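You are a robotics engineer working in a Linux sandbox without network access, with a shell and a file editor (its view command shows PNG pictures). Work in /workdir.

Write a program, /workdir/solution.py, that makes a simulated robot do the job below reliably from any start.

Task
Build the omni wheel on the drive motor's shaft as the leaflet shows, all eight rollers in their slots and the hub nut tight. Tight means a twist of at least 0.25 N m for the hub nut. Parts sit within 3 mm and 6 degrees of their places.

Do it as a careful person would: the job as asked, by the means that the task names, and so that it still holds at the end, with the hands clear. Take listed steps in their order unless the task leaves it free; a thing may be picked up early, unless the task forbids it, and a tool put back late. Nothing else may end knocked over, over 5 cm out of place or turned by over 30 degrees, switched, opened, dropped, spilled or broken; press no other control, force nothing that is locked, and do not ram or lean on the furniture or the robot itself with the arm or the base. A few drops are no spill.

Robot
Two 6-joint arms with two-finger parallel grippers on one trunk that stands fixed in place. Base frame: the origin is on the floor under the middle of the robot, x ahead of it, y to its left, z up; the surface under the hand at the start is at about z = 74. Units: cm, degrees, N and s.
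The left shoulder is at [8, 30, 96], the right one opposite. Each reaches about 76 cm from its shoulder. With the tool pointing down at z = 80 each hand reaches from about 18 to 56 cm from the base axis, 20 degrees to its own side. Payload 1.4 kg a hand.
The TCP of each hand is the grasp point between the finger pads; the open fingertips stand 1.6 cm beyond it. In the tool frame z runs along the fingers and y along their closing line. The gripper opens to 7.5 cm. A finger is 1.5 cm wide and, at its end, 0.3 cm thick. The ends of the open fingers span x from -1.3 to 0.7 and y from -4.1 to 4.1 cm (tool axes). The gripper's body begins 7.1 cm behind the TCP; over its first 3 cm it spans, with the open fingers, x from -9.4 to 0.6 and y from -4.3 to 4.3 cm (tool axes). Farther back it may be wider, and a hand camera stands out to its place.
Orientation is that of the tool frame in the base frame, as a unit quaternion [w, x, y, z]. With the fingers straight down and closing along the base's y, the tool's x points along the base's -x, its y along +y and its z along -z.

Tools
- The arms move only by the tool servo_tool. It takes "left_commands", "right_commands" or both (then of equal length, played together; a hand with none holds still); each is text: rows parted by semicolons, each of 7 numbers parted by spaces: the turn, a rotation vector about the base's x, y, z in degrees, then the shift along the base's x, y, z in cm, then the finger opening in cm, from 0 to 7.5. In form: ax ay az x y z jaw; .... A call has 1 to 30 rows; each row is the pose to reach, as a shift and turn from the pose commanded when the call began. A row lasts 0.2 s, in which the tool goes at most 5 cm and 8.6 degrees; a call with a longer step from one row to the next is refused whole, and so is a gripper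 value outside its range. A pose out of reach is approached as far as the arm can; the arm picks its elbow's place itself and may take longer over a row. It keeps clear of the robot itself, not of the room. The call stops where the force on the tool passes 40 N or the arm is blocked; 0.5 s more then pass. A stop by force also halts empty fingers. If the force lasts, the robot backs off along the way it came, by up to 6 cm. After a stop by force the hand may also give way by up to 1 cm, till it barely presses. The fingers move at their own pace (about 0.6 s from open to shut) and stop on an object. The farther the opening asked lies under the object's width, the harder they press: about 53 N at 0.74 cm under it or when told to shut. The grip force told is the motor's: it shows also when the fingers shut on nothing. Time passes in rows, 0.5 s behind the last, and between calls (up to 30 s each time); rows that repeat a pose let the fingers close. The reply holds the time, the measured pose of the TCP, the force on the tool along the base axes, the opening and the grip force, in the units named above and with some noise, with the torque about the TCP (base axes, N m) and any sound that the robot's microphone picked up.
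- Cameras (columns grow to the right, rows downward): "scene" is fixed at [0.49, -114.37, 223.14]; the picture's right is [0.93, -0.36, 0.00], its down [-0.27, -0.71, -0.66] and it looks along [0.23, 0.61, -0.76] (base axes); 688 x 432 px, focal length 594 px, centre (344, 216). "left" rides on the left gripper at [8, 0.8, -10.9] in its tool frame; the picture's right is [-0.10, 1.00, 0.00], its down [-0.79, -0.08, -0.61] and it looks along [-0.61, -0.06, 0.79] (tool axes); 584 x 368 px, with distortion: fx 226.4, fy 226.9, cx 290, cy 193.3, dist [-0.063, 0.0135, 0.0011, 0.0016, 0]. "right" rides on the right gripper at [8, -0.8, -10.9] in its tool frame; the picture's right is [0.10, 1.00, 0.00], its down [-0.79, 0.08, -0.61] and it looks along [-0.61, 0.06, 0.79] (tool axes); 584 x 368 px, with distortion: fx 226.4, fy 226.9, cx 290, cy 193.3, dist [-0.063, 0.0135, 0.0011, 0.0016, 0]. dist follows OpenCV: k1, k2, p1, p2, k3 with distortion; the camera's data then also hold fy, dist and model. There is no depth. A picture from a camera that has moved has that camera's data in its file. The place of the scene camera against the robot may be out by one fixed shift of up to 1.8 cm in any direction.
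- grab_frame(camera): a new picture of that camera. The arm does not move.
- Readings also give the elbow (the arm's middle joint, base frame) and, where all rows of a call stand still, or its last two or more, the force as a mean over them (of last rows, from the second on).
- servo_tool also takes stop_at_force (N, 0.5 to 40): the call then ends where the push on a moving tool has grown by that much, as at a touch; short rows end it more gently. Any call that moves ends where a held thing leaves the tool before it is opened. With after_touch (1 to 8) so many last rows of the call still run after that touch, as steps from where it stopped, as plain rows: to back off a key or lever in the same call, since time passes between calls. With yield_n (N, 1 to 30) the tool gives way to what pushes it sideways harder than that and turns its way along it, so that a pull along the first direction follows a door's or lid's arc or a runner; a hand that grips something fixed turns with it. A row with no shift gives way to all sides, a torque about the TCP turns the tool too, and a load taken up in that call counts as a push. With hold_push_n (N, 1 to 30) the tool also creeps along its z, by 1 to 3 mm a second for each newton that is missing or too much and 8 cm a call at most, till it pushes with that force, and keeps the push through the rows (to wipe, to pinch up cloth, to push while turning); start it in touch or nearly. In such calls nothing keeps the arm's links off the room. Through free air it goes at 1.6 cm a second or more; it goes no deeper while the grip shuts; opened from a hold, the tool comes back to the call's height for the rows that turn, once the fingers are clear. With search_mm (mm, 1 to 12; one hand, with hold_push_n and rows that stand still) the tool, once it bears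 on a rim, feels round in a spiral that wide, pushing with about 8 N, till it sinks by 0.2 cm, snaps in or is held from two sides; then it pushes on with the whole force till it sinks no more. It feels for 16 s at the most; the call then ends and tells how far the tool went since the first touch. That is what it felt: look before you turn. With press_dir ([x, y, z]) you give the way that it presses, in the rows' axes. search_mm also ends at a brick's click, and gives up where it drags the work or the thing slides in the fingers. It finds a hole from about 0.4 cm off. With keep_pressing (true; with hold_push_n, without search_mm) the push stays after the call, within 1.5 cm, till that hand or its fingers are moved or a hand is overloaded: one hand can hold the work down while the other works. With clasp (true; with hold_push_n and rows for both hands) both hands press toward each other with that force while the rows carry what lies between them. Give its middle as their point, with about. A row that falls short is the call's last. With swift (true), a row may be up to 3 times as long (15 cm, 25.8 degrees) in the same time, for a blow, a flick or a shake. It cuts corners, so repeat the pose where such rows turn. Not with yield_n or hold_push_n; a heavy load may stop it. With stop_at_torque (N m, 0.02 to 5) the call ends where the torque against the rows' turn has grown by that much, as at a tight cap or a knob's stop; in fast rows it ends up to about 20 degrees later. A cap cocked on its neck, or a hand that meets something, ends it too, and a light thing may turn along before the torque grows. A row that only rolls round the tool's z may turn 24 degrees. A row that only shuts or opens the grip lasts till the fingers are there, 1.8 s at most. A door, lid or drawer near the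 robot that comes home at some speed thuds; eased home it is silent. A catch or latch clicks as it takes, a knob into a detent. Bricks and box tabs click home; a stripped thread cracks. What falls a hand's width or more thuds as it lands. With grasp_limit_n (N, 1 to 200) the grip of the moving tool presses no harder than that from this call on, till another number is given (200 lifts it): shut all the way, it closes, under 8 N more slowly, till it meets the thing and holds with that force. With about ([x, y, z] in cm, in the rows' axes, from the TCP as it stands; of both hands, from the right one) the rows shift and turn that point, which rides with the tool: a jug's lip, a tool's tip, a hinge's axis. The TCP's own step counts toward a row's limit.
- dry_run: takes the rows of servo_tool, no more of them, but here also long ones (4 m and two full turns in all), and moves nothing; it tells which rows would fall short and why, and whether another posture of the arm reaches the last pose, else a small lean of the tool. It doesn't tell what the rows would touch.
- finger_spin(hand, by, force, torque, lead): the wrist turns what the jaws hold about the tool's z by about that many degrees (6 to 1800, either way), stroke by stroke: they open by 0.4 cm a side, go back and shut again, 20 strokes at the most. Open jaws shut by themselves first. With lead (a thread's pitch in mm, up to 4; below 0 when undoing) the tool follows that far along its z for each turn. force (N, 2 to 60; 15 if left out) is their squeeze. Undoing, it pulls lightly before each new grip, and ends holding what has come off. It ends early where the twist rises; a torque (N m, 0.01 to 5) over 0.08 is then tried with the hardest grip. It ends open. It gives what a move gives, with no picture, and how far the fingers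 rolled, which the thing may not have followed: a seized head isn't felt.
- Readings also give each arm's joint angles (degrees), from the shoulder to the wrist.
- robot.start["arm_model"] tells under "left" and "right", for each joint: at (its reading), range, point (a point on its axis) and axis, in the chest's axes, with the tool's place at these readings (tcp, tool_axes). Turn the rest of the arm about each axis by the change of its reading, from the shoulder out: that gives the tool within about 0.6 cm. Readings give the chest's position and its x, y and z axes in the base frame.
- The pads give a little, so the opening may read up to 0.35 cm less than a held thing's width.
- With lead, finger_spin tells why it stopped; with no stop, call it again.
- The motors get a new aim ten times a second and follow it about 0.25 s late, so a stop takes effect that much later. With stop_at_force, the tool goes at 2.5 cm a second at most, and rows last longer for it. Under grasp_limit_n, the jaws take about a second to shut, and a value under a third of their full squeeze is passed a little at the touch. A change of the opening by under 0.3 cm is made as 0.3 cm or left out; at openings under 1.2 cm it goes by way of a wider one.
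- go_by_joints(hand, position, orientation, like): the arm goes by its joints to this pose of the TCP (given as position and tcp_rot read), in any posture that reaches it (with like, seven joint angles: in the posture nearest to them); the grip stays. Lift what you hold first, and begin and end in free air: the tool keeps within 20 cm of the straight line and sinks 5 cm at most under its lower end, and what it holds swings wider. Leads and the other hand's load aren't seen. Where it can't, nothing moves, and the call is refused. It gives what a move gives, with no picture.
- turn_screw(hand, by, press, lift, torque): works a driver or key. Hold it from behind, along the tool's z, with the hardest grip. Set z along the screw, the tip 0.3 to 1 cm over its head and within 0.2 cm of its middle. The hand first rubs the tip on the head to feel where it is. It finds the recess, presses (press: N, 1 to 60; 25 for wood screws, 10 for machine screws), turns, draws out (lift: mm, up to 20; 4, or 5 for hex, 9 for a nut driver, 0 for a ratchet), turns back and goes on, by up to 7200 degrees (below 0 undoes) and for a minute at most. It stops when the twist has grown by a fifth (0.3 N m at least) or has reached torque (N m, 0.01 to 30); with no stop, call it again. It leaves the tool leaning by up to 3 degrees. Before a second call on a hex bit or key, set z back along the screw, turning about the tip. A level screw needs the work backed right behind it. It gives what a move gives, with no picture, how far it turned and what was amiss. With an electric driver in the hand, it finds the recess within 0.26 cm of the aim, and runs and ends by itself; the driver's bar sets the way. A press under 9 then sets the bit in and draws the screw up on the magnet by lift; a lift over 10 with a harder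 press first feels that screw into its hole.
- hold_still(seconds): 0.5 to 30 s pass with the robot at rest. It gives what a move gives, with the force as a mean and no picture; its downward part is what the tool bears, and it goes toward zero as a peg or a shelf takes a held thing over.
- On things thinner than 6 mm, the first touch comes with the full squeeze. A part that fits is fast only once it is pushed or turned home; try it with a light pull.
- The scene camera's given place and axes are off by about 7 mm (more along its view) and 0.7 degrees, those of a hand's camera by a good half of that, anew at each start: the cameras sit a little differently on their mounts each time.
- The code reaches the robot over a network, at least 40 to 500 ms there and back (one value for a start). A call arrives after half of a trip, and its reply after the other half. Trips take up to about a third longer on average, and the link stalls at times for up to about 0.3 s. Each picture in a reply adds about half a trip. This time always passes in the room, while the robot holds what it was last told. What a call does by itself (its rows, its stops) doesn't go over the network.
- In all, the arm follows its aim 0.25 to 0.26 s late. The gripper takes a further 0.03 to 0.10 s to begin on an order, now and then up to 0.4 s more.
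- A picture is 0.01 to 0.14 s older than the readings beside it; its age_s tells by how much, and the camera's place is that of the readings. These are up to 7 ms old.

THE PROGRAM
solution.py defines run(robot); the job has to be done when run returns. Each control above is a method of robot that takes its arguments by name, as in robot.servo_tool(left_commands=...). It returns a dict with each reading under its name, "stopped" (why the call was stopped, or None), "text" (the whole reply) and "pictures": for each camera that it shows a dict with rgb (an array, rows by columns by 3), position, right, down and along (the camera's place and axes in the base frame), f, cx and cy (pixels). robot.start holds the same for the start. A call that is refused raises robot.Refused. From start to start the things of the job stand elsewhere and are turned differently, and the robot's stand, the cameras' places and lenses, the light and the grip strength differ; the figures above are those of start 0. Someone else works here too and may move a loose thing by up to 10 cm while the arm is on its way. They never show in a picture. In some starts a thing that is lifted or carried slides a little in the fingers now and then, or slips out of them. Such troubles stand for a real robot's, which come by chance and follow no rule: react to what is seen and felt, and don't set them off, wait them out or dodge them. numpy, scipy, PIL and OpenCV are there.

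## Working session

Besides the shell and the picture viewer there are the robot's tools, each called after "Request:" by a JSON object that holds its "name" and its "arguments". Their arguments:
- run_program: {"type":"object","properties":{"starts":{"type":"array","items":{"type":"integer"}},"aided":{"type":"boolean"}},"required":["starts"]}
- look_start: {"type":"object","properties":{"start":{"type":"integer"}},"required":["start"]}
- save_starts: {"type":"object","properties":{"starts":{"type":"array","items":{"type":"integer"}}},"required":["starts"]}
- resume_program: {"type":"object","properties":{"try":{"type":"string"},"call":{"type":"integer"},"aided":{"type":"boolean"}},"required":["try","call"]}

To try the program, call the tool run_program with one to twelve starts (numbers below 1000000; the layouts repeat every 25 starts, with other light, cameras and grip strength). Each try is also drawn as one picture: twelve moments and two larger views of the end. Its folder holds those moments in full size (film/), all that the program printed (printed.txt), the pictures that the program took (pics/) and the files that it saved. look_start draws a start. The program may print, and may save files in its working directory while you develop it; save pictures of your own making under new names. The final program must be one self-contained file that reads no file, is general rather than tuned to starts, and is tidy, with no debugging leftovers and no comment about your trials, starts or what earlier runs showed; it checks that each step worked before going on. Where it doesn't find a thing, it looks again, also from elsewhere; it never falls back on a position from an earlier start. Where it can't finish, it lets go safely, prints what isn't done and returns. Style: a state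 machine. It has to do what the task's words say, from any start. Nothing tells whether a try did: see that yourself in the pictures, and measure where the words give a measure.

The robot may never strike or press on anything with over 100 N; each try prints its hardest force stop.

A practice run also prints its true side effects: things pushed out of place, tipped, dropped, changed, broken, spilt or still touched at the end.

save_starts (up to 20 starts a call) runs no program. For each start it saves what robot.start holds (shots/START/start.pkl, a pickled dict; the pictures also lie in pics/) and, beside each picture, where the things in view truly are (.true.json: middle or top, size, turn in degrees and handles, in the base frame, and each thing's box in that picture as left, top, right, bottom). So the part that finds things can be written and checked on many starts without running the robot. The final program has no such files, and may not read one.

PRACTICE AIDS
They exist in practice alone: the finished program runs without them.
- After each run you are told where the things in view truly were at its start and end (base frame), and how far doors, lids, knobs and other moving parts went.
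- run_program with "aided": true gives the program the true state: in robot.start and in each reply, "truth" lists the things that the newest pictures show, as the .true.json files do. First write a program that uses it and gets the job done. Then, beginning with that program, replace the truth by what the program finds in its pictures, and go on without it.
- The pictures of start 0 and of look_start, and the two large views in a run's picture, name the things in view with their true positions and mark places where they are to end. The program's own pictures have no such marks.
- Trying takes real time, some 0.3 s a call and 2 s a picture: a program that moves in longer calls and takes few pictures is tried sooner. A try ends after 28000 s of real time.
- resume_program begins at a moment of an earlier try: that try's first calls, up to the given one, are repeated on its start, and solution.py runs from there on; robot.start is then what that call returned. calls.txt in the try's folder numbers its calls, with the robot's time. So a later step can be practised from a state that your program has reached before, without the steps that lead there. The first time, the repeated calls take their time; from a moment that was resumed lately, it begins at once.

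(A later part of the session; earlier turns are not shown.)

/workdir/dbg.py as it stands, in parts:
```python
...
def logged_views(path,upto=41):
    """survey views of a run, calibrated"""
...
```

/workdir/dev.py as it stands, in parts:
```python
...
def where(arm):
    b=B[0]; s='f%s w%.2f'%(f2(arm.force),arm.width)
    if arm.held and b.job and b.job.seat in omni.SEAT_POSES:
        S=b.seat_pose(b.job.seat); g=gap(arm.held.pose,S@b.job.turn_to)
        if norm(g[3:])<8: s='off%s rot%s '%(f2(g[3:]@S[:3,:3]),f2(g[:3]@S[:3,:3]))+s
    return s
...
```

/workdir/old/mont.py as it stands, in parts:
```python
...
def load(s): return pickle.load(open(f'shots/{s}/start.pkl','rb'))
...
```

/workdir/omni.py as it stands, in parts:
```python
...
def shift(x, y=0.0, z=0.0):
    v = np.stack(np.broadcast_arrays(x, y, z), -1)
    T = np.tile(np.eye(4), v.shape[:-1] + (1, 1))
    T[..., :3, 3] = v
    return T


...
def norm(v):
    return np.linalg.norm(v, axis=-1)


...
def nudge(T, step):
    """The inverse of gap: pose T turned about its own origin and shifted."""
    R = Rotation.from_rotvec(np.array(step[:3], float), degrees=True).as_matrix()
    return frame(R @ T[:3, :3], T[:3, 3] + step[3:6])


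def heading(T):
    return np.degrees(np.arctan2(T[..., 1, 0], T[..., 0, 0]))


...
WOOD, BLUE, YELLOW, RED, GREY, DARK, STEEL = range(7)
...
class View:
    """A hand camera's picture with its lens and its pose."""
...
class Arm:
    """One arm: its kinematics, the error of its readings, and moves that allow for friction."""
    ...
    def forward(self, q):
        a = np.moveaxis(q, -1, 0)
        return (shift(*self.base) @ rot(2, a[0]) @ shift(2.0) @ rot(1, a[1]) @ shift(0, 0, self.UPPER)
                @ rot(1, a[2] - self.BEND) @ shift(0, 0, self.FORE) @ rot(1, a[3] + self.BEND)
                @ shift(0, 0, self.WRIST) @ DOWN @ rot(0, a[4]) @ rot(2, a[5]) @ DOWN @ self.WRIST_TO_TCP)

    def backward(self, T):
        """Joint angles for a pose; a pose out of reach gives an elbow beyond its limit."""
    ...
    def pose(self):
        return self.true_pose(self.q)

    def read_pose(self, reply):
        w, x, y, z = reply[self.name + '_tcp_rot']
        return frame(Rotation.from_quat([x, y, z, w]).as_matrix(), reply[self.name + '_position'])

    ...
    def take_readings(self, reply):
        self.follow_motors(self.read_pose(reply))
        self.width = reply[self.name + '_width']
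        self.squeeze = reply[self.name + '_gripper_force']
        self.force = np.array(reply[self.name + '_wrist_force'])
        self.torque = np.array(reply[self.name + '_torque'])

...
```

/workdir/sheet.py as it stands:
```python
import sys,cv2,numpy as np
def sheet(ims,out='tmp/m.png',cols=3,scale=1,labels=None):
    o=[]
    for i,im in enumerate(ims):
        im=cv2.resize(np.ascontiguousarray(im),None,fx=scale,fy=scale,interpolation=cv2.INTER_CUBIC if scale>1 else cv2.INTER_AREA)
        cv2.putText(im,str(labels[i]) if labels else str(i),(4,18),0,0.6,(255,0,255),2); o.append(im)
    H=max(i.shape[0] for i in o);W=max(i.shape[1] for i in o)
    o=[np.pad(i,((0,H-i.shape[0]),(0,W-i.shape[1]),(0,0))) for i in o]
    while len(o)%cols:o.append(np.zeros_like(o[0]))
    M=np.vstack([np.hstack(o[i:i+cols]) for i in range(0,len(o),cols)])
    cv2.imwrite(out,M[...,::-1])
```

```bash
cd /workdir && cat > tmp/fr.py <<'E'
import sys; sys.path.insert(0,'/workdir')
from dbg import *
def moves(path):
    C=pickle.load(open(path,'rb'))
    class R: start=C[0][2]
    arms={n:Arm(R,n) for n in('left','right')}; cmd={n:a.forward(a.aim) for n,a in arms.items()}; out={n:[] for n in arms}
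    for k,(name,kw,o) in enumerate(C):
        if name!='servo_tool': continue
        for n,a in arms.items():
            if n+'_commands' in kw:
                rows=np.array([[float(x) for x in r.split()] for r in kw[n+'_commands'].split(';')])
                m0=a.motors.copy(); a.take_readings(o)
                A=np.array([a.backward(nudge(cmd[n],r[:6])) for r in rows]); a0=a.backward(cmd[n])
                cmd[n]=a.forward(a.motors) if o['stopped'] else nudge(cmd[n],rows[-1,:6])
                rest=sum(np.allclose(r[:6],rows[-1,:6]) for r in rows)-1
                out[n].append(dict(k=k,m0=m0,m=a.motors.copy(),aim=A[-1],a0=a0,A=A,rest=rest,f=a.force,w=a.width))
    return out
if __name__=='__main__':
    M=moves(sys.argv[1])
    for n in M:
        for j in range(6):
            up=[];dn=[]
            for e in M[n]:
                d=e['m'][j]-e['m0'][j]; tr=np.r_[e['a0'][j],e['A'][:,j]]; dd=np.diff(tr); dd=dd[abs(dd)>1e-3]
                if e['rest']>=2 and abs(d)>0.3 and len(dd) and (np.sign(dd)==np.sign(d)).all(): (up if d>0 else dn).append(e['aim'][j]-e['m'][j])
            if up and dn: print(n,j,'up n%d %.2f sd %.2f | dn n%d %.2f sd %.2f | fric %.2f sag %.2f'%(len(up),np.median(up),np.std(up),len(dn),np.median(dn),np.std(dn),(np.median(up)-np.median(dn))/2,(np.median(up)+np.median(dn))/2))
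    if len(sys.argv)>2:
        for e in M['right']:
            if int(sys.argv[2])<=e['k']<=int(sys.argv[3]): print(e['k'],'d',e['m']-e['m0'],'lead',e['aim']-e['m'],e['f'])
E
python3 tmp/fr.py runs/019_start6/calls.pkl 380 412; for r in 014_start0 012_start7; do ls runs/$r/calls.pkl && python3 tmp/fr.py runs/$r/calls.pkl; done
```

```text
left 0 up n11 0.40 sd 0.11 | dn n12 -0.34 sd 0.20 | fric 0.37 sag 0.03
left 1 up n34 1.14 sd 0.52 | dn n22 -1.41 sd 0.19 | fric 1.28 sag -0.13
left 2 up n38 0.49 sd 0.25 | dn n17 -0.94 sd 0.24 | fric 0.72 sag -0.22
left 3 up n21 0.57 sd 0.36 | dn n47 -0.63 sd 0.83 | fric 0.60 sag -0.03
left 4 up n16 0.68 sd 0.21 | dn n16 -0.98 sd 0.49 | fric 0.83 sag -0.15
left 5 up n17 0.40 sd 0.28 | dn n17 -0.53 sd 0.12 | fric 0.47 sag -0.06
right 0 up n12 0.31 sd 0.16 | dn n16 -0.32 sd 0.18 | fric 0.31 sag -0.01
right 1 up n19 1.30 sd 0.49 | dn n17 -1.92 sd 0.31 | fric 1.61 sag -0.31
right 2 up n35 0.51 sd 0.40 | dn n22 -0.38 sd 0.46 | fric 0.44 sag 0.07
right 3 up n27 0.50 sd 0.63 | dn n38 -0.62 sd 0.38 | fric 0.56 sag -0.06
right 4 up n16 0.63 sd 0.27 | dn n11 -0.67 sd 0.46 | fric 0.65 sag -0.02
right 5 up n12 0.67 sd 0.14 | dn n9 -0.66 sd 0.14 | fric 0.66 sag 0.00
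380 d [ 0.01  0.04 -0.09  0.09 -0.14 -0.05] lead [-0.05 -0.54  0.6  -0.63  0.27 -0.13] [0.5 2.  1. ]
381 d [-0.05 -1.39 -2.43  3.85 -0.08  0.08] lead [ 0.01 -1.68 -1.22  0.79  0.35 -0.21] [-0.5 -0.1 -0.2]
383 d [-51.63 -16.76  38.23   3.16   7.86  67.28] lead [ 0.28  0.75  0.41 -0.46  0.3   0.23] [-0.1 -0.4  0.7]
385 d [ 0.31  1.96  1.73 -4.38  0.67  0.  ] lead [ 0.48  1.27  0.44 -0.35  0.64  0.23] [ 0.8 -0.5  0.9]
387 d [ 0.19  3.47  1.33 -4.25  0.07  0.05] lead [ 0.29  1.13  0.52 -0.3   0.57  0.18] [-0.1 -0.2  0.2]
388 d [-0.05  0.02  0.11  0.26 -0.1  -0.15] lead [0.01 1.11 0.49 0.76 0.67 0.33] [-0.5 -0.7  0.1]
389 d [-0.22 -0.07  0.12  0.4   0.08  0.12] lead [-0.09  1.17  0.39  0.62  0.59  0.22] [-0.1  0.4  0.6]
390 d [-0.07  0.1  -0.13  0.13 -0.08  0.08] lead [-0.26  1.08  0.49  0.07  0.66  0.14] [-0.6  0.1  0.8]
391 d [-0.1   0.13  0.15 -0.27  0.16 -0.06] lead [-0.23  0.95  0.31 -0.09  0.5   0.2 ] [-0.3 -0.6  0.2]
392 d [ 0.03  0.04 -0.1  -0.1   0.    0.11] lead [-0.29  0.9   0.31 -0.55  0.5   0.08] [-0.8 -0.8  0.5]
393 d [-0.03  0.02 -0.   -0.03 -0.   -0.14] lead [-0.3   0.89  0.27 -0.68  0.5   0.22] [-0.1  0.1  1. ]
394 d [-0.01 -0.    0.    0.    0.    0.01] lead [-0.32  0.89  0.22 -0.83  0.5   0.21] [-0.1  0.4  0.1]
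395 d [-0.01  0.01  0.01 -0.01  0.    0.01] lead [-0.3   0.88  0.22 -0.81  0.5   0.19] [-0.7 -0.3 -0.2]
396 d [-0.2  -2.81 -0.97  4.65  0.15  0.15] lead [-0.1  -1.64 -0.85  0.6   0.34  0.04] [-0.5 -0.2 -1.1]
398 d [  42.77   14.44  -46.59   10.43  -24.31 -145.48] lead [-0.22  1.   -1.07  0.66 -0.26 -0.53] [-1.4 -2.4 -0.6]
400 d [-0.04  2.43 -0.63 -0.36 -0.75 -0.97] lead [-0.18  0.73 -0.29 -0.79 -0.85 -0.79] [-2.7 -2.1 -0.6]
401 d [  1.6   -5.71  13.36 -12.    -5.73  -0.31] lead [ 0.41 -2.18  1.14 -1.16 -0.74 -0.48] [2.8 2.1 0.6]
403 d [ 0.49 -0.21  0.21  0.23  0.59  0.41] lead [ 0.26 -1.97 -0.8   0.73  0.48  0.79] [ 1.4  0.7 -1.6]
404 d [-0.22 -0.03 -0.05  0.34  0.2   0.5 ] lead [ 0.07 -1.93 -0.97  0.5   0.28  0.3 ] [-0.4  0.2 -1.9]
405 d [-0.12 -0.1  -0.45 -0.04 -0.11 -0.02] lead [-0.28 -1.83 -0.67 -0.31  0.39  0.31] [-1.2  0.2 -0.9]
406 d [-0.04  0.04 -0.14  0.1  -0.01 -0.08] lead [-0.36 -1.87 -0.54 -0.29  0.4   0.39] [-0.6 -0.1 -0.6]
407 d [-0.16 -0.04  0.04 -0.03  0.07  0.15] lead [-0.3  -1.83 -0.6   0.14  0.33  0.24] [ 0.2  1.6 -1.4]
409 d [ 0.1   0.25  2.1  -1.4  -0.39 -0.14] lead [ 0.04  1.25 -0.08 -0.35 -0.63 -0.24] [0.  0.2 0.4]
410 d [ 0.38  0.18 -0.36  0.4   0.53 -0.29] lead [ 0.68  0.92 -0.16  1.85  1.34 -0.54] [ 1.1 -1.9  0.9]
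411 d [ -1.98   6.12 -10.84   9.16   5.     0.19] lead [ 0.03  1.6   1.21 -1.56  0.36  0.18] [-1.3 -0.5  3.3]ls: cannot access 'runs/014_start0/calls.pkl': No such file or directory
ls: cannot access 'runs/012_start7/calls.pkl': No such file or directory
```

```bash
cd /workdir && cat > tmp/fr2.py <<'E'
import sys; sys.path.insert(0,'/workdir'); sys.path.insert(0,'/workdir/tmp')
from fr import *
path=sys.argv[1]; C=pickle.load(open(path,'rb')); M=moves(path)
class R: start=C[0][2]
for n in M:
    a=Arm(R,n)
    for e in M[n]:
        k=e['k']
        if k+1<len(C) and C[k+1][0]=='grab_frame' and k>250:
            m=a.backward(View(C[k+1][2]['pictures'][n]).pose@inv(a.given_mount))
            if n=='right': print(k,'d',e['m']-e['m0'],'lead',e['aim']-e['m'],'creep',m-e['m'],'q',e['m'].round(0)[1:4])
E
python3 tmp/fr2.py runs/019_start6/calls.pkl | head -48 | sed 's/  */ /g'
```

```text
251 d [-1.02 4.05 -0.86 -1.85 0.66 1.17] lead [-0.38 1.1 -0.43 -0.7 0.84 0.7 ] creep [-0.17 0.14 -0.24 0.21 0.14 0.33] q [59. 56. 61.]
256 d [-0.03 -1.3 -1.77 4.2 0.01 -0.14] lead [ 0.12 -2.03 -0.54 0.51 0.53 -0.43] creep [-0.2 0.31 -0.54 0.39 0.14 0.31] q [60. 58. 60.]
258 d [ 47.81 2.03 -23.91 16.53 -33.48 -193.93] lead [ 0.06 0.08 0.41 -0.15 -0.78 -0.66] creep [ 0.06 0.47 -0.86 0.38 -0.04 -0.07] q [62. 34. 77.]
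261 d [-2.96 -1.33 7.08 -5.68 7.52 2.06] lead [-0.07 -2.14 0.62 -1.17 0.3 0.8 ] creep [ 0.08 0.26 -0.42 0.05 -0.05 0.02] q [60. 41. 70.]
270 d [-0.05 -0.31 0.07 -0.22 0.12 0.04] lead [-0.19 -1.33 -0.24 0.07 -0.66 0.39] creep [ 0.05 0.34 -0.6 0.2 -0.07 0.02] q [59. 42. 69.]
278 d [-0.02 0.05 0.71 0. 0.16 -0.03] lead [ 0.3 -1.44 0.09 0.51 -0.64 0.45] creep [ 0.05 0.35 -0.61 0.21 -0.13 0.08] q [59. 42. 69.]
281 d [ 0.07 0.17 -0.63 -0.06 -0.23 -0.04] lead [ 0.29 -1.45 -0.03 -1.12 -0.37 0.45] creep [ 0.05 0.17 -0.2 -0.1 -0.02 0.03] q [59. 42. 69.]
288 d [ 2.85 1.8 -0.32 -0.39 -6.97 -1.84] lead [ 0.08 1.02 0.94 -0.7 -0.19 -0.03] creep [ 0.05 0.4 -0.68 0.3 -0.08 -0.05] q [61. 44. 67.]
292 d [-0.04 -0.72 -4.51 5.22 0.01 0.05] lead [-0.01 -1.99 0.18 0.04 0.03 0.3 ] creep [ 0. 0.21 -0.35 0.02 -0.02 0.13] q [60. 39. 72.]
294 d [-50.26 -14.58 38.24 -17.13 37.62 197.23] lead [ 0.06 1.09 -0.12 -0.05 0.61 0.59] creep [-0.23 0.24 -0.29 0.22 0.14 0.3 ] q [46. 77. 55.]
296 d [ 0.56 2.08 1.19 -3.75 0.92 0.03] lead [ 0.15 1.36 0.39 -0.22 0.73 0.56] creep [-0.16 0.1 -0.16 0.19 0.05 0.22] q [48. 78. 51.]
307 d [ 0.02 -2.1 -0.97 4.28 0.03 -0.13] lead [ 0.29 -1.84 -0.76 0.31 0.33 0.38] creep [-0.18 0.3 -0.41 0.33 -0.02 0.31] q [49. 78. 53.]
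309 d [ 52.79 3.84 -26.21 -5.14 -11.96 -65.06] lead [-0.31 -1.29 0.04 -0.63 -0.17 -0.8 ] creep [-0.13 -0.17 0.41 -0.2 0.17 0.12] q [53. 52. 48.]
312 d [ -1.16 -5.87 13.68 -13.58 4.47 -0.93] lead [-0.32 -1.98 0.7 -0.87 0.68 -0.48] creep [-0.13 -0.1 0.29 -0.07 0.25 0.16] q [46. 70. 30.]
320 d [ 0.03 0.02 -0.08 0.18 -0.15 -0.14] lead [ 0.12 -1.59 -0.16 0.71 0.53 -0.34] creep [-0.18 -0.17 0.48 -0.29 0.28 0.23] q [46. 70. 30.]
322 d [-0. -0.05 0.11 -0.17 -0.02 -0. ] lead [ 0.21 -1.54 0.08 -0.62 0.55 -0.34] creep [-0.18 -0.15 0.42 -0.2 0.31 0.22] q [46. 70. 30.]
330 d [ 0.07 -0.02 -0.06 0.06 -0.04 -0.06] lead [ 0.08 -1.51 -0.2 0.65 0.55 -0.29] creep [-0.16 -0.12 0.36 -0.19 0.28 0.24] q [46. 71. 29.]
335 d [-0.1 -0.01 -0.33 0.46 0.15 -0.02] lead [ 0.02 -0.49 -1.32 0.38 0.09 -0.83] creep [-0.12 -0.23 0.61 -0.42 0.2 0.18] q [46. 70. 31.]
340 d [-0.11 -0.04 0.08 -0.5 -0.02 0.05] lead [-0.29 -0.4 -0.31 -0.73 0.48 0.37] creep [-0.15 -0.22 0.57 -0.33 0.26 0.1 ] q [46. 70. 31.]
344 d [ 1.32 5.15 -11.58 12.19 -4.42 0.34] lead [ 0.14 2.72 1.23 -2.63 0.05 0.12] creep [-0.13 -0.21 0.54 -0.33 0.14 0.13] q [52. 59. 42.]
347 d [ -1.26 -5.35 10.51 -11.93 5.41 -0.15] lead [-0.21 -2.01 0.67 -0.98 0.57 -0.77] creep [-0.12 -0.14 0.36 -0.17 0.21 0.11] q [46. 70. 30.]
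356 d [ 0.05 0.08 -0.1 0.01 -0.03 -0.04] lead [ 0.16 0.94 0.13 -0.61 -0.38 -0.57] creep [-0.12 -0.27 0.58 -0.28 0.18 0.16] q [47. 70. 29.]
364 d [-0.1 0.03 -0.03 -0.6 0.03 0.02] lead [-0.02 1.02 0.24 -1.17 -0.31 -0.49] creep [-0.13 -0.08 0.28 -0.15 0.17 0.14] q [47. 70. 29.]
372 d [ 0.1 -0.05 0.04 -0.12 -0.09 -0.09] lead [ 0.39 0.94 -0.92 -0.24 -0.16 -0.36] creep [-0.13 -0.06 0.21 -0.07 0.3 0.18] q [47. 70. 29.]
377 d [ 1.64 6.4 -11.95 10.09 -4.32 0.13] lead [ 0. 1.91 0.92 -0.82 -0.16 -0.02] creep [-0.16 -0.2 0.52 -0.33 0.19 0.15] q [54. 58. 40.]
381 d [-0.05 -1.39 -2.43 3.85 -0.08 0.08] lead [ 0.01 -1.68 -1.22 0.79 0.35 -0.21] creep [-0.16 -0.33 0.73 -0.41 0.3 0.15] q [53. 56. 44.]
383 d [-51.63 -16.76 38.23 3.16 7.86 67.28] lead [ 0.28 0.75 0.41 -0.46 0.3 0.23] creep [-0.29 0.09 -0.08 0.14 0.16 0.33] q [36. 94. 47.]
385 d [ 0.31 1.96 1.73 -4.38 0.67 0. ] lead [ 0.48 1.27 0.44 -0.35 0.64 0.23] creep [-0.2 0.23 -0.27 0.19 0.06 0.3 ] q [38. 96. 43.]
396 d [-0.2 -2.81 -0.97 4.65 0.15 0.15] lead [-0.1 -1.64 -0.85 0.6 0.34 0.04] creep [-0.16 0.11 -0.16 0.2 -0.04 0.23] q [39. 96. 44.]
398 d [ 42.77 14.44 -46.59 10.43 -24.31 -145.48] lead [-0.22 1. -1.07 0.66 -0.26 -0.53] creep [ 0.05 0.01 0.1 -0.13 0.05 0.05] q [53. 50. 54.]
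401 d [ 1.6 -5.71 13.36 -12. -5.73 -0.31] lead [ 0.41 -2.18 1.14 -1.16 -0.74 -0.48] creep [ 0.06 -0.14 0.36 -0.32 -0.05 0.04] q [50. 62. 42.]
407 d [-0.16 -0.04 0.04 -0.03 0.07 0.15] lead [-0.3 -1.83 -0.6 0.14 0.33 0.24] creep [ 0.03 -0.07 0.36 -0.41 0.01 -0.04] q [49. 62. 42.]
411 d [ -1.98 6.12 -10.84 9.16 5. 0.19] lead [ 0.03 1.6 1.21 -1.56 0.36 0.18] creep [-0.04 -0.03 0.18 -0.26 0.15 0.12] q [56. 53. 50.]
415 d [-0.06 -1.17 -4.34 5.67 0.01 -0.08] lead [ 0.21 -1.92 0.4 -0.4 -0.1 -0.02] creep [ 0.03 -0.37 0.38 -0.35 -0. 0.07] q [55. 48. 56.]
417 d [-37.67 -29.45 64.21 -21.06 -15.18 -38.23] lead [ 0.35 0.84 -0.11 0.1 -0.31 -0.47] creep [ 0.16 0.24 -0.3 0.07 -0.08 -0.06] q [ 25. 112. 35.]
419 d [ 0.57 2.43 3.06 -7.35 -0.67 1.16] lead [ 0.59 1.06 0.51 -0.55 -1.03 0.44] creep [ 0.13 0.14 -0.07 -0.19 -0.08 0.01] q [ 28. 116. 28.]
430 d [-0.02 -3.76 -1.21 5.65 0.03 -0.06] lead [-0.15 -1.46 -0.45 -0.13 0.49 -0.22] creep [ 0.17 0.22 -0.24 -0.02 -0.07 -0.08] q [ 28. 116. 27.]
432 d [ 34.02 37.4 -85.1 25.28 32.91 79.85] lead [-0.1 -0.38 -0.44 0.22 0.71 0.65] creep [-0.05 -0.62 1.33 -0.83 0.15 0.12] q [65. 31. 53.]
435 d [ -0.09 -11.65 25.35 -21.17 0.53 0.17] lead [-0.27 -2.24 1.24 -1.2 0.74 0.59] creep [-0.03 -0.19 0.64 -0.4 0.1 0.07] q [54. 58. 29.]
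440 d [-0.01 -0. 0.1 0.13 0.13 0.1 ] lead [ 0. -2. 0.97 0.26 0.46 0.52] creep [-0.02 -0.15 0.46 -0.32 0.13 0.11] q [53. 59. 29.]
448 d [ 0.05 0.01 -0.12 0.15 -0.13 0. ] lead [ 0.26 -1.83 -0.47 -0.24 0.43 0.48] creep [-0.06 -0.21 0.58 -0.44 0.2 0.1 ] q [53. 60. 28.]
453 d [-0.08 -0.12 0.19 -0.06 0.05 0.06] lead [ 0.13 -1.77 0.02 0.19 0.11 0.4 ] creep [-0.05 -0.22 0.54 -0.43 0.08 0.06] q [53. 60. 28.]
460 d [ -0.16 9.81 -19.28 15.77 -0.15 0.01] lead [ 0.11 1.37 1.55 -0.76 -0.76 0.32] creep [-0.04 -0.32 0.8 -0.51 0.12 0.07] q [63. 42. 43.]
464 d [-0.73 -1.18 -5.28 5.58 0.01 0.62] lead [-0.1 -0.17 -0.13 0.36 -0.06 0.57] creep [-0.05 -0.4 0.89 -0.55 0.08 0.08] q [62. 38. 47.]
```

```bash
cd /workdir && cat > tmp/fr3.py <<'E'
import sys; sys.path.insert(0,'/workdir'); sys.path.insert(0,'/workdir/tmp')
from fr import *
np.set_printoptions(precision=3)
path=sys.argv[1]; C=pickle.load(open(path,'rb')); M=moves(path)
class R: start=C[0][2]
for n in M:
    a=Arm(R,n); rows=[]
    for e in M[n]:
        k=e['k']
        if k+1<len(C) and C[k+1][0]=='grab_frame':
            P=View(C[k+1][2]['pictures'][n]).pose; T=a.read_pose(C[k][2])
            rows.append((k,T,P))
    for k,T,P in rows[::4]:
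        g=gap(P,T@a.given_mount); print(n,k,'base',g,'tool',g[:3]@T[:3,:3],g[3:]@T[:3,:3],'head %.0f'%heading(T))
print([k for k in C[402][2]], {k:v for k,v in C[402][2]['pictures']['right'].items() if k!='rgb'})
E
python3 tmp/fr3.py runs/019_start6/calls.pkl | sed 's/  */ /g'
```

```text
left 3 base [-0.075 0.036 0.053 0.051 -0.025 0.033] tool [ 0.064 0.054 -0.054] [-0.043 -0.037 -0.033] head -166
left 32 base [-0.041 0.147 0.021 0.029 0.065 -0.003] tool [ 0.138 -0.053 -0.046] [0.068 0.02 0.001] head 82
left 40 base [-0.041 -0.068 0.011 0.055 -0.03 0.011] tool [ 0.077 0.01 -0.021] [ 0.007 -0.063 0.001] head -111
left 52 base [-0.096 0.051 -0.102 0.028 0.013 0.027] tool [0.117 0.056 0.072] [-0.035 0.011 -0.019] head -177
left 67 base [-0.02 -0.002 -0.012 0.024 0.02 0.013] tool [ 0.022 -0. 0.005] [-0.028 0.018 -0.006] head -177
left 89 base [-0.041 0.022 -0.009 0.038 -0.022 0.032] tool [ 0.041 0.024 -0.003] [-0.044 -0.024 -0.021] head -177
left 105 base [0.049 0.047 0.035 0.06 0.001 0.007] tool [ 0.033 0.048 -0.05 ] [-0.003 0.06 -0.01 ] head 93
left 124 base [-0.012 -0.018 -0.069 0.029 0.065 0.013] tool [ 0.002 -0.008 0.072] [ 0.057 0.03 -0.033] head 93
left 139 base [-0.013 -0.083 0.018 0.068 -0.047 0.023] tool [ 0.077 -0.003 -0.039] [ 0.026 -0.076 -0.031] head -101
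left 159 base [ 0.034 -0.045 -0.055 0.014 0.024 -0.008] tool [-0.027 -0.008 0.073] [0.007 0.028 0.004] head 142
left 171 base [ 0.01 0.065 -0.03 0.09 -0.04 0.02 ] tool [-0.056 0.002 0.046] [ 0.016 -0.096 -0.025] head -101
left 196 base [-0.087 -0.05 0.008 0.029 -0.012 -0.016] tool [ 0.08 -0.046 -0.039] [-0.02 -0.012 0.026] head -176
left 208 base [ 0.059 0.066 -0.009 0.085 -0.053 -0.013] tool [-0.071 -0.045 0.03 ] [ 0.038 -0.094 0.004] head -101
left 231 base [-0.017 -0.017 0.032 0.063 -0.059 0.002] tool [ 0.009 -0.001 -0.039] [ 0.004 -0.086 0.003] head -130
left 246 base [-0.036 0.061 0.021 0.089 -0.015 0.011] tool [-0.028 0.066 -0.017] [-0.048 -0.077 0.006] head -131
left 478 base [-0.02 0.04 0.02 0.037 -0. 0.008] tool [ 0.014 0.04 -0.025] [-0.038 -0. 0.002] head -180
left 492 base [ 0.026 0.035 0.003 -0.001 -0.019 0.03 ] tool [-0.026 0.034 0.003] [-0.006 -0.019 -0.03 ] head -179
right 12 base [0.049 0.039 0.128 0.035 0.018 0.014] tool [-0.036 0.052 -0.128] [-0.029 0.027 -0.014] head 164
right 20 base [ 0.032 -0.08 0.011 0.023 0.064 -0.002] tool [-0.08 -0.022 -0.025] [0.031 0.053 0.028] head 133
right 28 base [-0.054 0.137 0.024 0.117 -0.1 -0.028] tool [-0.134 -0.064 0.014] [ 0.156 -0.001 0.011] head -42
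right 258 base [ 0.009 -0.047 -0.018 0.016 0.097 -0.026] tool [-0.034 -0.03 0.024] [0.066 0.074 0.022] head 132
right 281 base [ 0.081 -0.094 0.074 0.005 0.072 -0.054] tool [-0.135 0.007 -0.05 ] [0.058 0.042 0.054] head 132
right 296 base [ 0.038 0.063 0.05 0.03 -0.115 -0.023] tool [-0.067 -0.054 -0.024] [ 0.119 -0.005 -0.018] head -77
right 320 base [ 0.094 0.073 0.165 0.078 -0.135 -0.092] tool [-0.15 -0.111 -0.08 ] [ 0.167 -0.07 0.007] head -87
right 340 base [ 0.1 0.13 0.071 0.029 -0.141 -0.098] tool [-0.141 -0.107 0.028] [ 0.173 -0.018 0.003] head -85
right 364 base [ 0.015 0.062 0.08 0.063 -0.103 -0.068] tool [-0.096 -0.019 -0.027] [ 0.122 -0.063 0.007] head -90
right 383 base [ 0.138 0.085 0.036 0.019 -0.179 -0.061] tool [-0.062 -0.153 -0.007] [0.189 0.018 0.013] head -78
right 401 base [ 0.031 -0.105 0.074 -0.049 -0.003 -0.057] tool [-0.074 -0.087 -0.065] [ 0.069 -0.016 0.025] head 172
right 417 base [-0.065 -0.032 0.101 0.088 0.102 -0.034] tool [-0.062 -0.059 -0.091] [0.094 0.102 0.007] head 98
right 435 base [-0. 0.053 0.09 -0.052 -0.088 -0.123] tool [-0.081 0.052 -0.041] [ 0.15 -0.046 0.029] head -143
right 460 base [ 0.071 0.012 0.089 -0.025 -0.069 -0.083] tool [-0.1 -0.027 -0.049] [ 0.097 -0.044 0.029] head -140
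['stopped', 'text', 'taken', 'truth', 'pictures'] {'position': array([31.3 , 9.35, 91.95]), 'right': array([-0.043, 0.988, 0.147]), 'down': array([ 0.402, -0.118, 0.908]), 'along': array([ 0.915, 0.099, -0.392]), 'f': 226.4, 'cx': 290.0, 'cy': 193.3, 'fy': 226.9, 'dist': array([-0.063, 0.013, 0.001, 0.002, 0. ]), 'model': 'radial', 'age_s': 0.025}
```

```bash
cd /workdir && cat > tmp/fr4.py <<'E'
import sys; sys.path.insert(0,'/workdir'); sys.path.insert(0,'/workdir/tmp')
from fr import *
np.set_printoptions(precision=3)
path=sys.argv[1]; C=pickle.load(open(path,'rb')); M=moves(path)
class R: start=C[0][2]
for n in M:
    a=Arm(R,n); rows=[]
    for e in M[n]:
        k=e['k']
        if k+1<len(C) and C[k+1][0]=='grab_frame':
            P=View(C[k+1][2]['pictures'][n]).pose; T=a.read_pose(C[k][2]); rows.append((k,T,P,norm(e['m']-e['m0'])))
    T=np.array([r[1] for r in rows]); P=np.array([r[2] for r in rows]); mv=np.array([r[3] for r in rows])
    def res(x): return (gap(P,shift(*x[6:9])@T@nudge(a.given_mount,x[:6]))*[.3,.3,.3,1,1,1]).ravel()
    x=least_squares(res,np.zeros(9)).x; r=res(x).reshape(-1,6); print(n,x,'rms',r.std(0),'small moves',r[mv<2].std(0),'big',r[mv>20].std(0))
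    # parked arm: drift of the reading
    o='left' if n=='right' else 'right'
    J=np.array([C[r[0]][2][n+'_joint angles'] for r in rows]); Q=a.backward(T)
    print(J[5],Q[5])
for k in range(100,240,12):
    if C[k][0]=='servo_tool': print(k,C[k][2]['right_position'],C[k][2]['right_tcp_rot'],C[k][2]['right_joint angles'])
E
python3 tmp/fr4.py runs/019_start6/calls.pkl | sed 's/  */ /g'
```

```text
left [ 0.039 -0.002 -0.005 0.037 -0.021 -0.024 0.061 0.011 -0.004] rms [0.014 0.015 0.012 0.021 0.017 0.016] small moves [0.013 0.013 0.009 0.02 0.014 0.017] big [0.012 0.014 0.014 0.024 0.017 0.017]
[ 19. 13.2 0. 116.5 24.8 80.4 -18.5] [-18.931 13.244 116.389 24.934 -9.687 -18.582]
right [-0.108 -0.059 -0.048 0.099 0.026 -0.041 0.077 -0.018 -0.052] rms [0.015 0.016 0.013 0.022 0.017 0.029] small moves [0.012 0.012 0.014 0.018 0.016 0.018] big [0.016 0.017 0.013 0.021 0.018 0.022]
[ 55.3 51.3 0. 57.1 40.2 100.9 24.7] [ 55.325 51.252 57.177 40.103 -11.018 -24.807]
100 [24.69, -48.52, 99.59] [0.051, 0.392, 0.918, -0.024] [-44.7, 1.8, 0.0, 98.5, 73.3, 90.4, 1.5]
112 [24.7, -48.53, 99.58] [0.051, 0.392, 0.918, -0.024] [-44.7, 1.8, 0.0, 98.4, 73.3, 90.4, 1.5]
124 [24.71, -48.53, 99.57] [0.051, 0.393, 0.918, -0.024] [-44.7, 1.8, 0.0, 98.4, 73.3, 90.4, 1.6]
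136 [24.71, -48.53, 99.56] [0.051, 0.393, 0.918, -0.024] [-44.7, 1.8, 0.0, 98.4, 73.3, 90.5, 1.6]
148 [24.72, -48.53, 99.56] [0.051, 0.393, 0.918, -0.024] [-44.7, 1.8, 0.0, 98.4, 73.3, 90.5, 1.6]
184 [24.74, -48.53, 99.53] [0.05, 0.393, 0.918, -0.024] [-44.7, 1.9, 0.0, 98.4, 73.3, 90.5, 1.6]
196 [24.75, -48.53, 99.53] [0.05, 0.393, 0.918, -0.024] [-44.7, 1.9, 0.0, 98.4, 73.3, 90.5, 1.7]
208 [24.75, -48.53, 99.53] [0.05, 0.393, 0.918, -0.024] [-44.7, 1.9, 0.0, 98.4, 73.2, 90.5, 1.7]
220 [24.76, -48.53, 99.53] [0.05, 0.393, 0.918, -0.024] [-44.7, 1.9, 0.0, 98.4, 73.2, 90.5, 1.7]
```

```bash
cd /workdir && cat > tmp/fr5.py <<'E'
import sys,re; sys.path.insert(0,'/workdir'); sys.path.insert(0,'/workdir/tmp')
from fr import *
run=sys.argv[1]; M=moves(run+'/calls.pkl')
kind={int(m[2]):m[1] for m in re.finditer(r'^   (glide|sweep|bear) (\d+)',open(run+'/dev.txt').read(),re.M)}
F0=Arm.FRICTION
D={n:[e for e in M[n] if kind.get(e['k']) in('glide','sweep') and e['rest']>=2] for n in M}
for n in D:
    for e in D[n]:
        d=e['m']-e['m0']; tr=np.vstack([e['a0'],e['A']]); dd=np.diff(tr,axis=0)
        last=np.array([ (lambda x:x[-1] if len(x) else 0)(dd[abs(dd[:,j])>2e-3,j]) for j in range(6)])
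        mono=np.array([(np.sign(dd[abs(dd[:,j])>2e-3,j])==np.sign(d[j])).all() for j in range(6)])
        e['way']=np.sign(d)*(abs(d)>.3)*mono*(last!=0); e['lead']=e['aim']-e['m']; e['glide']=kind[e['k']]=='glide'
def ev(gs,gf,use_sweep):
    E=[]
    for n in D:
        s=np.array([0,-.3,0,0,0,0.]); f=F0.copy()
        for e in D[n]:
            w=e['way']; err=(e['lead']-s-w*f)*(w!=0)
            if e['glide']: E.append(np.where(w!=0,err,np.nan))
            if e['glide'] or use_sweep: s=s+gs*err; f=f+gf*err*w
    return np.sqrt(np.nanmean(np.array(E)**2,0))
for a in[(0,0,0),(.5,0,0),(.25,0,0),(.1,.1,0),(.2,.2,0),(.3,.3,0),(.1,.3,0),(.2,.2,1),(.4,.4,0)]: print(a,ev(*a))
for j in(1,2,3):
  for n in D:
    print(n,j,' '.join('%d:%.0f>%.2f'%(e['k'],(e['m']-e['m0'])[j],e['lead'][j]) for e in D[n] if e['glide'] and e['way'][j])[:900])
E
python3 tmp/fr5.py runs/019_start6
```

```text
(0, 0, 0) [0.2  0.37 0.37 0.39 0.19 0.26]
(0.5, 0, 0) [0.25 0.41 0.38 0.41 0.21 0.31]
(0.25, 0, 0) [0.22 0.39 0.36 0.38 0.2  0.28]
(0.1, 0.1, 0) [0.17 0.35 0.35 0.36 0.19 0.18]
(0.2, 0.2, 0) [0.16 0.36 0.35 0.37 0.2  0.17]
(0.3, 0.3, 0) [0.16 0.37 0.37 0.4  0.21 0.17]
(0.1, 0.3, 0) [0.15 0.35 0.36 0.38 0.2  0.16]
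(0.2, 0.2, 1) [0.16 0.36 0.36 0.36 0.2  0.17]
(0.4, 0.4, 0) [0.16 0.39 0.39 0.43 0.23 0.18]
left 1 44:5>0.74 46:5>0.84 50:-5>-1.35 57:-3>-1.55 62:-1>-1.39 67:-1>-1.68 89:-2>-1.28 93:2>1.65 95:3>1.26 103:-2>-1.46 107:0>1.70 110:-1>-1.66 128:-0>-1.99 132:3>1.00 134:3>1.23 139:-3>-1.34 143:1>1.31 144:-4>-1.58 146:-1>-1.50 167:-2>-1.28 171:2>1.12 173:4>0.97 182:-4>-1.29 186:1>1.06 187:-4>-1.34 189:0>1.07 204:-2>-1.54 208:3>0.78 210:4>0.96 218:-4>-1.18 222:1>0.97 223:-2>-1.27 246:-3>-1.20 469:3>0.96 471:3>0.99 476:-3>-1.68 481:-3>-1.42 488:-6>-1.29 496:-2>-1.53
right 1 251:4>1.10 253:1>1.63 256:-1>-2.03 261:-1>-2.14 263:-1>-1.93 292:-1>-1.99 296:2>1.36 298:3>1.38 307:-2>-1.84 311:-1>-1.87 312:-6>-1.98 347:-5>-2.01 381:-1>-1.68 385:2>1.27 387:3>1.13 396:-3>-1.64 400:2>0.73 401:-6>-2.18 415:-1>-1.92 419:2>1.06 421:4>1.30 430:-4>-1.46 434:1>0.27 435:-12>-2.24 464:-1>-0.17
left 2 44:2>0.13 46:1>0.59 50:-2>-0.62 54:2>0.21 55:2>0.16 57:11>0.41 62:-1>-1.21 67:-1>-0.59 89:-3>-1.15 93:2>-0.02 95:1>0.31 103:-1>-0.94 107:2>-0.10 108:4>0.53 110:1>0.48 128:-4>-0.56 132:1>0.68 134:2>0.47 139:-1>-0.98 143:1>0.22 144:9>0.79 146:1>0.61 167:-3>-0.73 171:2>0.50 173:1>0.82 182:-1>-1.06 186:1>0.52 187:9>0.78 204:-2>-0.93 208:2>0.89 210:2>0.23 218:-1>-0.95 222:2>0.66 223:4>0.78 246:-2>-0.97 469:1>0.60 471:1>0.91 476:-1>-0.66 480:1>0.72 481:12>0.43 488:5>0.11 496:-3>-0.65
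right 2 251:-1>-0.43 253:3>0.22 256:-2>-0.54 261:7>0.62 292:-5>0.18 296:1>0.39 298:1>0.43 307:-1>-0.76 311:5>0.51 312:14>0.70 335:-0>-1.32 337:-1>-0.78 347:11>0.67 349:-2>-0.54 381:-2>-1.22 385:2>0.44 387:1>0.52 396:-1>-0.85 401:13>1.14 415:-4>0.40 419:3>0.51 421:2>0.22 430:-1>-0.45 434:2>1.08 435:25>1.24 437:1>1.50 464:-5>-0.13
left 3 44:-7>-0.17 46:-6>-0.80 50:7>0.21 54:-3>-0.49 55:-2>-0.62 57:-12>-0.72 62:1>1.33 67:2>0.39 89:5>0.88 93:-4>-0.37 95:-4>-0.45 103:4>0.61 107:-3>-0.05 108:-3>-0.58 110:-1>-0.39 128:6>0.39 132:-5>-0.76 134:-5>-0.55 139:5>0.57 143:-3>-0.23 144:-10>-0.97 167:5>0.82 171:-5>-0.63 173:-5>-0.88 182:5>0.60 186:-2>-0.66 187:-11>-0.99 204:5>0.61 208:-6>-0.92 210:-5>-0.71 218:5>0.26 222:-2>-0.86 223:-5>-0.87 246:5>0.53 469:-4>-0.62 471:-4>-1.18 476:5>0.29 480:-3>-1.00 481:-13>-1.01 488:-4>-0.63 496:5>0.10
right 3 251:-2>-0.70 253:-5>-0.11 256:4>0.51 260:-1>-1.74 261:-6>-1.17 292:5>0.04 296:-4>-0.22 298:-3>-0.29 307:4>0.31 311:-4>-0.72 312:-14>-0.87 335:0>0.38 347:-12>-0.98 349:1>0.09 381:4>0.79 385:-4>-0.35 387:-4>-0.30 396:5>0.60 400:-0>-0.79 401:-12>-1.16 415:6>-0.40 419:-7>-0.55 421:-6>-0.75 430:6>-0.13 434:-3>-1.29 435:-21>-1.20 464:6>0.36
```

```bash
cd /workdir && python3 - <<'E'
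import re
s=open('tmp/fr.py').read()
s=s.replace("m0=a.motors.copy(); a.take_readings(o)","m0=a.motors.copy(); a.take_readings(o); J=o[n+'_joint angles']; mp=a.motors; a.motors=np.array([-a.side*J[0],J[1],J[3],J[4],a.side*(J[5]-90),a.side*J[6]])")
s=s.replace("out[n].append(dict(k=k,","out[n].append(dict(k=k,mp=mp,T=a.read_pose(o),")
open('tmp/fr.py','w').write(s)
E
python3 tmp/fr5.py runs/019_start6 | cut -c1-700; python3 - <<'E'
import sys; sys.path.insert(0,'/workdir'); sys.path.insert(0,'/workdir/tmp')
from fr import *
np.set_printoptions(precision=3)
M=moves('runs/019_start6/calls.pkl'); C=pickle.load(open('runs/019_start6/calls.pkl','rb'))
class R: start=C[0][2]
for n in M:
    a=Arm(R,n); d=np.array([e['mp']-e['m'] for e in M[n]]); print(n,d.mean(0),d.std(0))
    g=np.array([gap(e['T'],a.forward(e['m'])) for e in M[n]]); print(g.mean(0),g.std(0))
E
```

```text
(0, 0, 0) [0.21 0.38 0.36 0.38 0.17 0.28]
(0.5, 0, 0) [0.25 0.43 0.37 0.4  0.19 0.33]
(0.25, 0, 0) [0.23 0.4  0.35 0.37 0.18 0.3 ]
(0.1, 0.1, 0) [0.17 0.37 0.32 0.36 0.17 0.19]
(0.2, 0.2, 0) [0.16 0.38 0.32 0.37 0.18 0.18]
(0.3, 0.3, 0) [0.16 0.4  0.33 0.39 0.19 0.19]
(0.1, 0.3, 0) [0.16 0.38 0.33 0.38 0.18 0.18]
(0.2, 0.2, 1) [0.16 0.38 0.33 0.36 0.18 0.18]
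(0.4, 0.4, 0) [0.17 0.42 0.35 0.42 0.2  0.2 ]
left 1 44:5>0.76 46:5>0.80 50:-5>-1.34 57:-4>-1.48 62:-1>-1.35 67:-1>-1.68 89:-2>-1.27 93:2>1.61 95:3>1.25 103:-2>-1.45 107:0>1.69 108:-0>-1.73 110:-1>-1.71 128:-1>-1.84 132:3>1.04 134:3>1.27 139:-3>-1.33 143:1>1.33 144:-4>-1.58 146:-0>-1.52 167:-2>-1.31 171:2>1.09 173:4>0.93 182:-4>-1.23 186:1>1.01 187:-4>-1.40 189:0>1.08 204:-2>-1.58 208:3>0.76 210:4>0.96 218:-4>-1.19 222:1>0.96 223:-2>-1.30 246:-3>-1.27 469:3>0.93 471:3>1.01 476:-3>-1.77 481:-3>-1.40 488:-6>-1.34 496:-2>-1.41
right 1 251:4>1.13 253:2>1.54 256:-1>-2.06 261:-2>-2.04 263:-1>-1.68 292:-1>-1.84 296:2>1.41 298:3>1.32 307:-2>-1.93 311:-1>-1.84 312:-6>-2.02 347:-5>-2.04 381:-1>-1.57 385:2>1.18 387:3>1.11 396:-3>-1.61 400:2>0.83 401:-6>-2.09 415:-1>-1.82 419:2>1.15 421:4>1.32 430:-4>-1.43 434:1>0.20 435:-12>-2.26 437:-0>-2.55 464:-1>-0.09
left 2 44:2>0.27 46:1>0.56 50:-1>-0.72 54:2>0.28 55:2>0.15 57:11>0.40 62:-0>-1.23 67:-1>-0.58 89:-3>-1.04 93:2>-0.00 95:1>0.32 103:-1>-0.95 107:2>-0.18 108:4>0.56 110:1>0.47 128:-4>-0.72 132:2>0.54 134:2>0.47 139:-1>-1.06 143:1>0.21 144:9>0.76 146:0>0.78 167:-3>-0.73 171:2>0.58 173:1>0.83 182:-1>-1.09 186:1>0.73 187:9>0.79 204:-2>-0.88 208:2>0.93 210:2>0.27 218:-1>-0.96 222:2>0.79 223:4>0.90 246:-2>-0.91 469:1>0.65 471:1>0.84 476:-1>-0.62 480:1>0.79 481:12>0.40 488:5>0.21 496:-3>-0.86
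right 2 251:-1>-0.50 253:2>0.47 256:-2>-0.55 261:8>0.33 263:0>0.25 292:-4>-0.18 296:1>0.27 298:1>0.52 307:-1>-0.65 311:5>0.54 312:14>0.90 337:-1>-0.89 347:11>0.72 349:-2>-0.60 381:-2>-1.39 385:2>0.42 387:1>0.53 396:-1>-0.95 401:13>0.99 415:-4>0.18 419:3>0.37 421:2>0.33 430:-1>-0.45 434:1>1.37 435:26>1.28 437:1>1.37 464:-5>-0.23
left 3 44:-6>-0.27 46:-6>-0.79 50:7>0.22 54:-3>-0.50 55:-2>-0.57 57:-12>-0.67 62:1>1.36 67:2>0.41 89:5>0.76 93:-3>-0.47 95:-4>-0.46 103:4>0.65 107:-3>0.01 108:-3>-0.59 110:-1>-0.41 128:5>0.53 132:-5>-0.63 134:-5>-0.56 139:5>0.59 143:-2>-0.28 144:-10>-1.01 167:5>0.89 171:-5>-0.70 173:-5>-0.98 182:5>0.62 186:-2>-0.83 187:-11>-1.00 189:0>0.87 204:5>0.59 208:-6>-0.97 210:-5>-0.70 218:6>0.37 222:-2>-1.05 223:-5>-1.02 246:5>0.38 469:-4>-0.69 471:-4>-1.06 476:5>0.26 480:-2>-1.05 481:-14>-0.94 488:-4>-0.77 496:5>0.29
right 3 251:-2>-0.64 253:-5>-0.23 256:4>0.50 260:-1>-1.87 261:-6>-0.98 263:-0>-0.58 292:5>0.30 296:-4>-0.15 298:-3>-0.37 307:4>0.21 311:-4>-0.69 312:-13>-1.02 335:0>0.50 347:-12>-1.03 349:1>0.12 381:4>0.88 385:-4>-0.37 387:-4>-0.37 396:5>0.67 400:-1>-0.65 401:-12>-1.13 415:6>-0.27 419:-8>-0.32 421:-5>-0.89 430:6>-0.16 434:-2>-1.49 435:-21>-1.18 464:5>0.48
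left [ 0.002  0.007  0.002 -0.01  -0.001  0.001] [0.037 0.052 0.087 0.09  0.061 0.059]
[-0.002 -0.003  0.004  0.001  0.    -0.005] [0.054 0.066 0.06  0.026 0.022 0.025]
right [-0.005 -0.001 -0.004  0.001  0.    -0.003] [0.033 0.069 0.135 0.11  0.061 0.059]
[ 0.005 -0.001 -0.007  0.003 -0.002  0.003] [0.055 0.059 0.065 0.025 0.024 0.031]
```

```bash
cd /workdir && cat > tmp/dk.py <<'E'
import sys; sys.path.insert(0,'/workdir')
from dbg import *
b,views=logged_views('runs/019_start6/calls.pkl')
ims=[]
for i in (0,5,9,14):
    v=views[i]; g=cv2.GaussianBlur(v.rgb,(0,0),.7).mean(2); im=cv2.convertScaleAbs(v.rgb,alpha=1.3); m=im.copy()
    m[(v.hues==GREY)&(g<75)]=(0,255,0); m[(v.hues==GREY)&(g<55)]=(255,0,255); m[(v.hues==GREY)&(g<40)]=(255,0,0)
    ims+=[im,m]
sheet(ims,cols=2)
E
python3 tmp/dk.py
```

```text
(no output)
```

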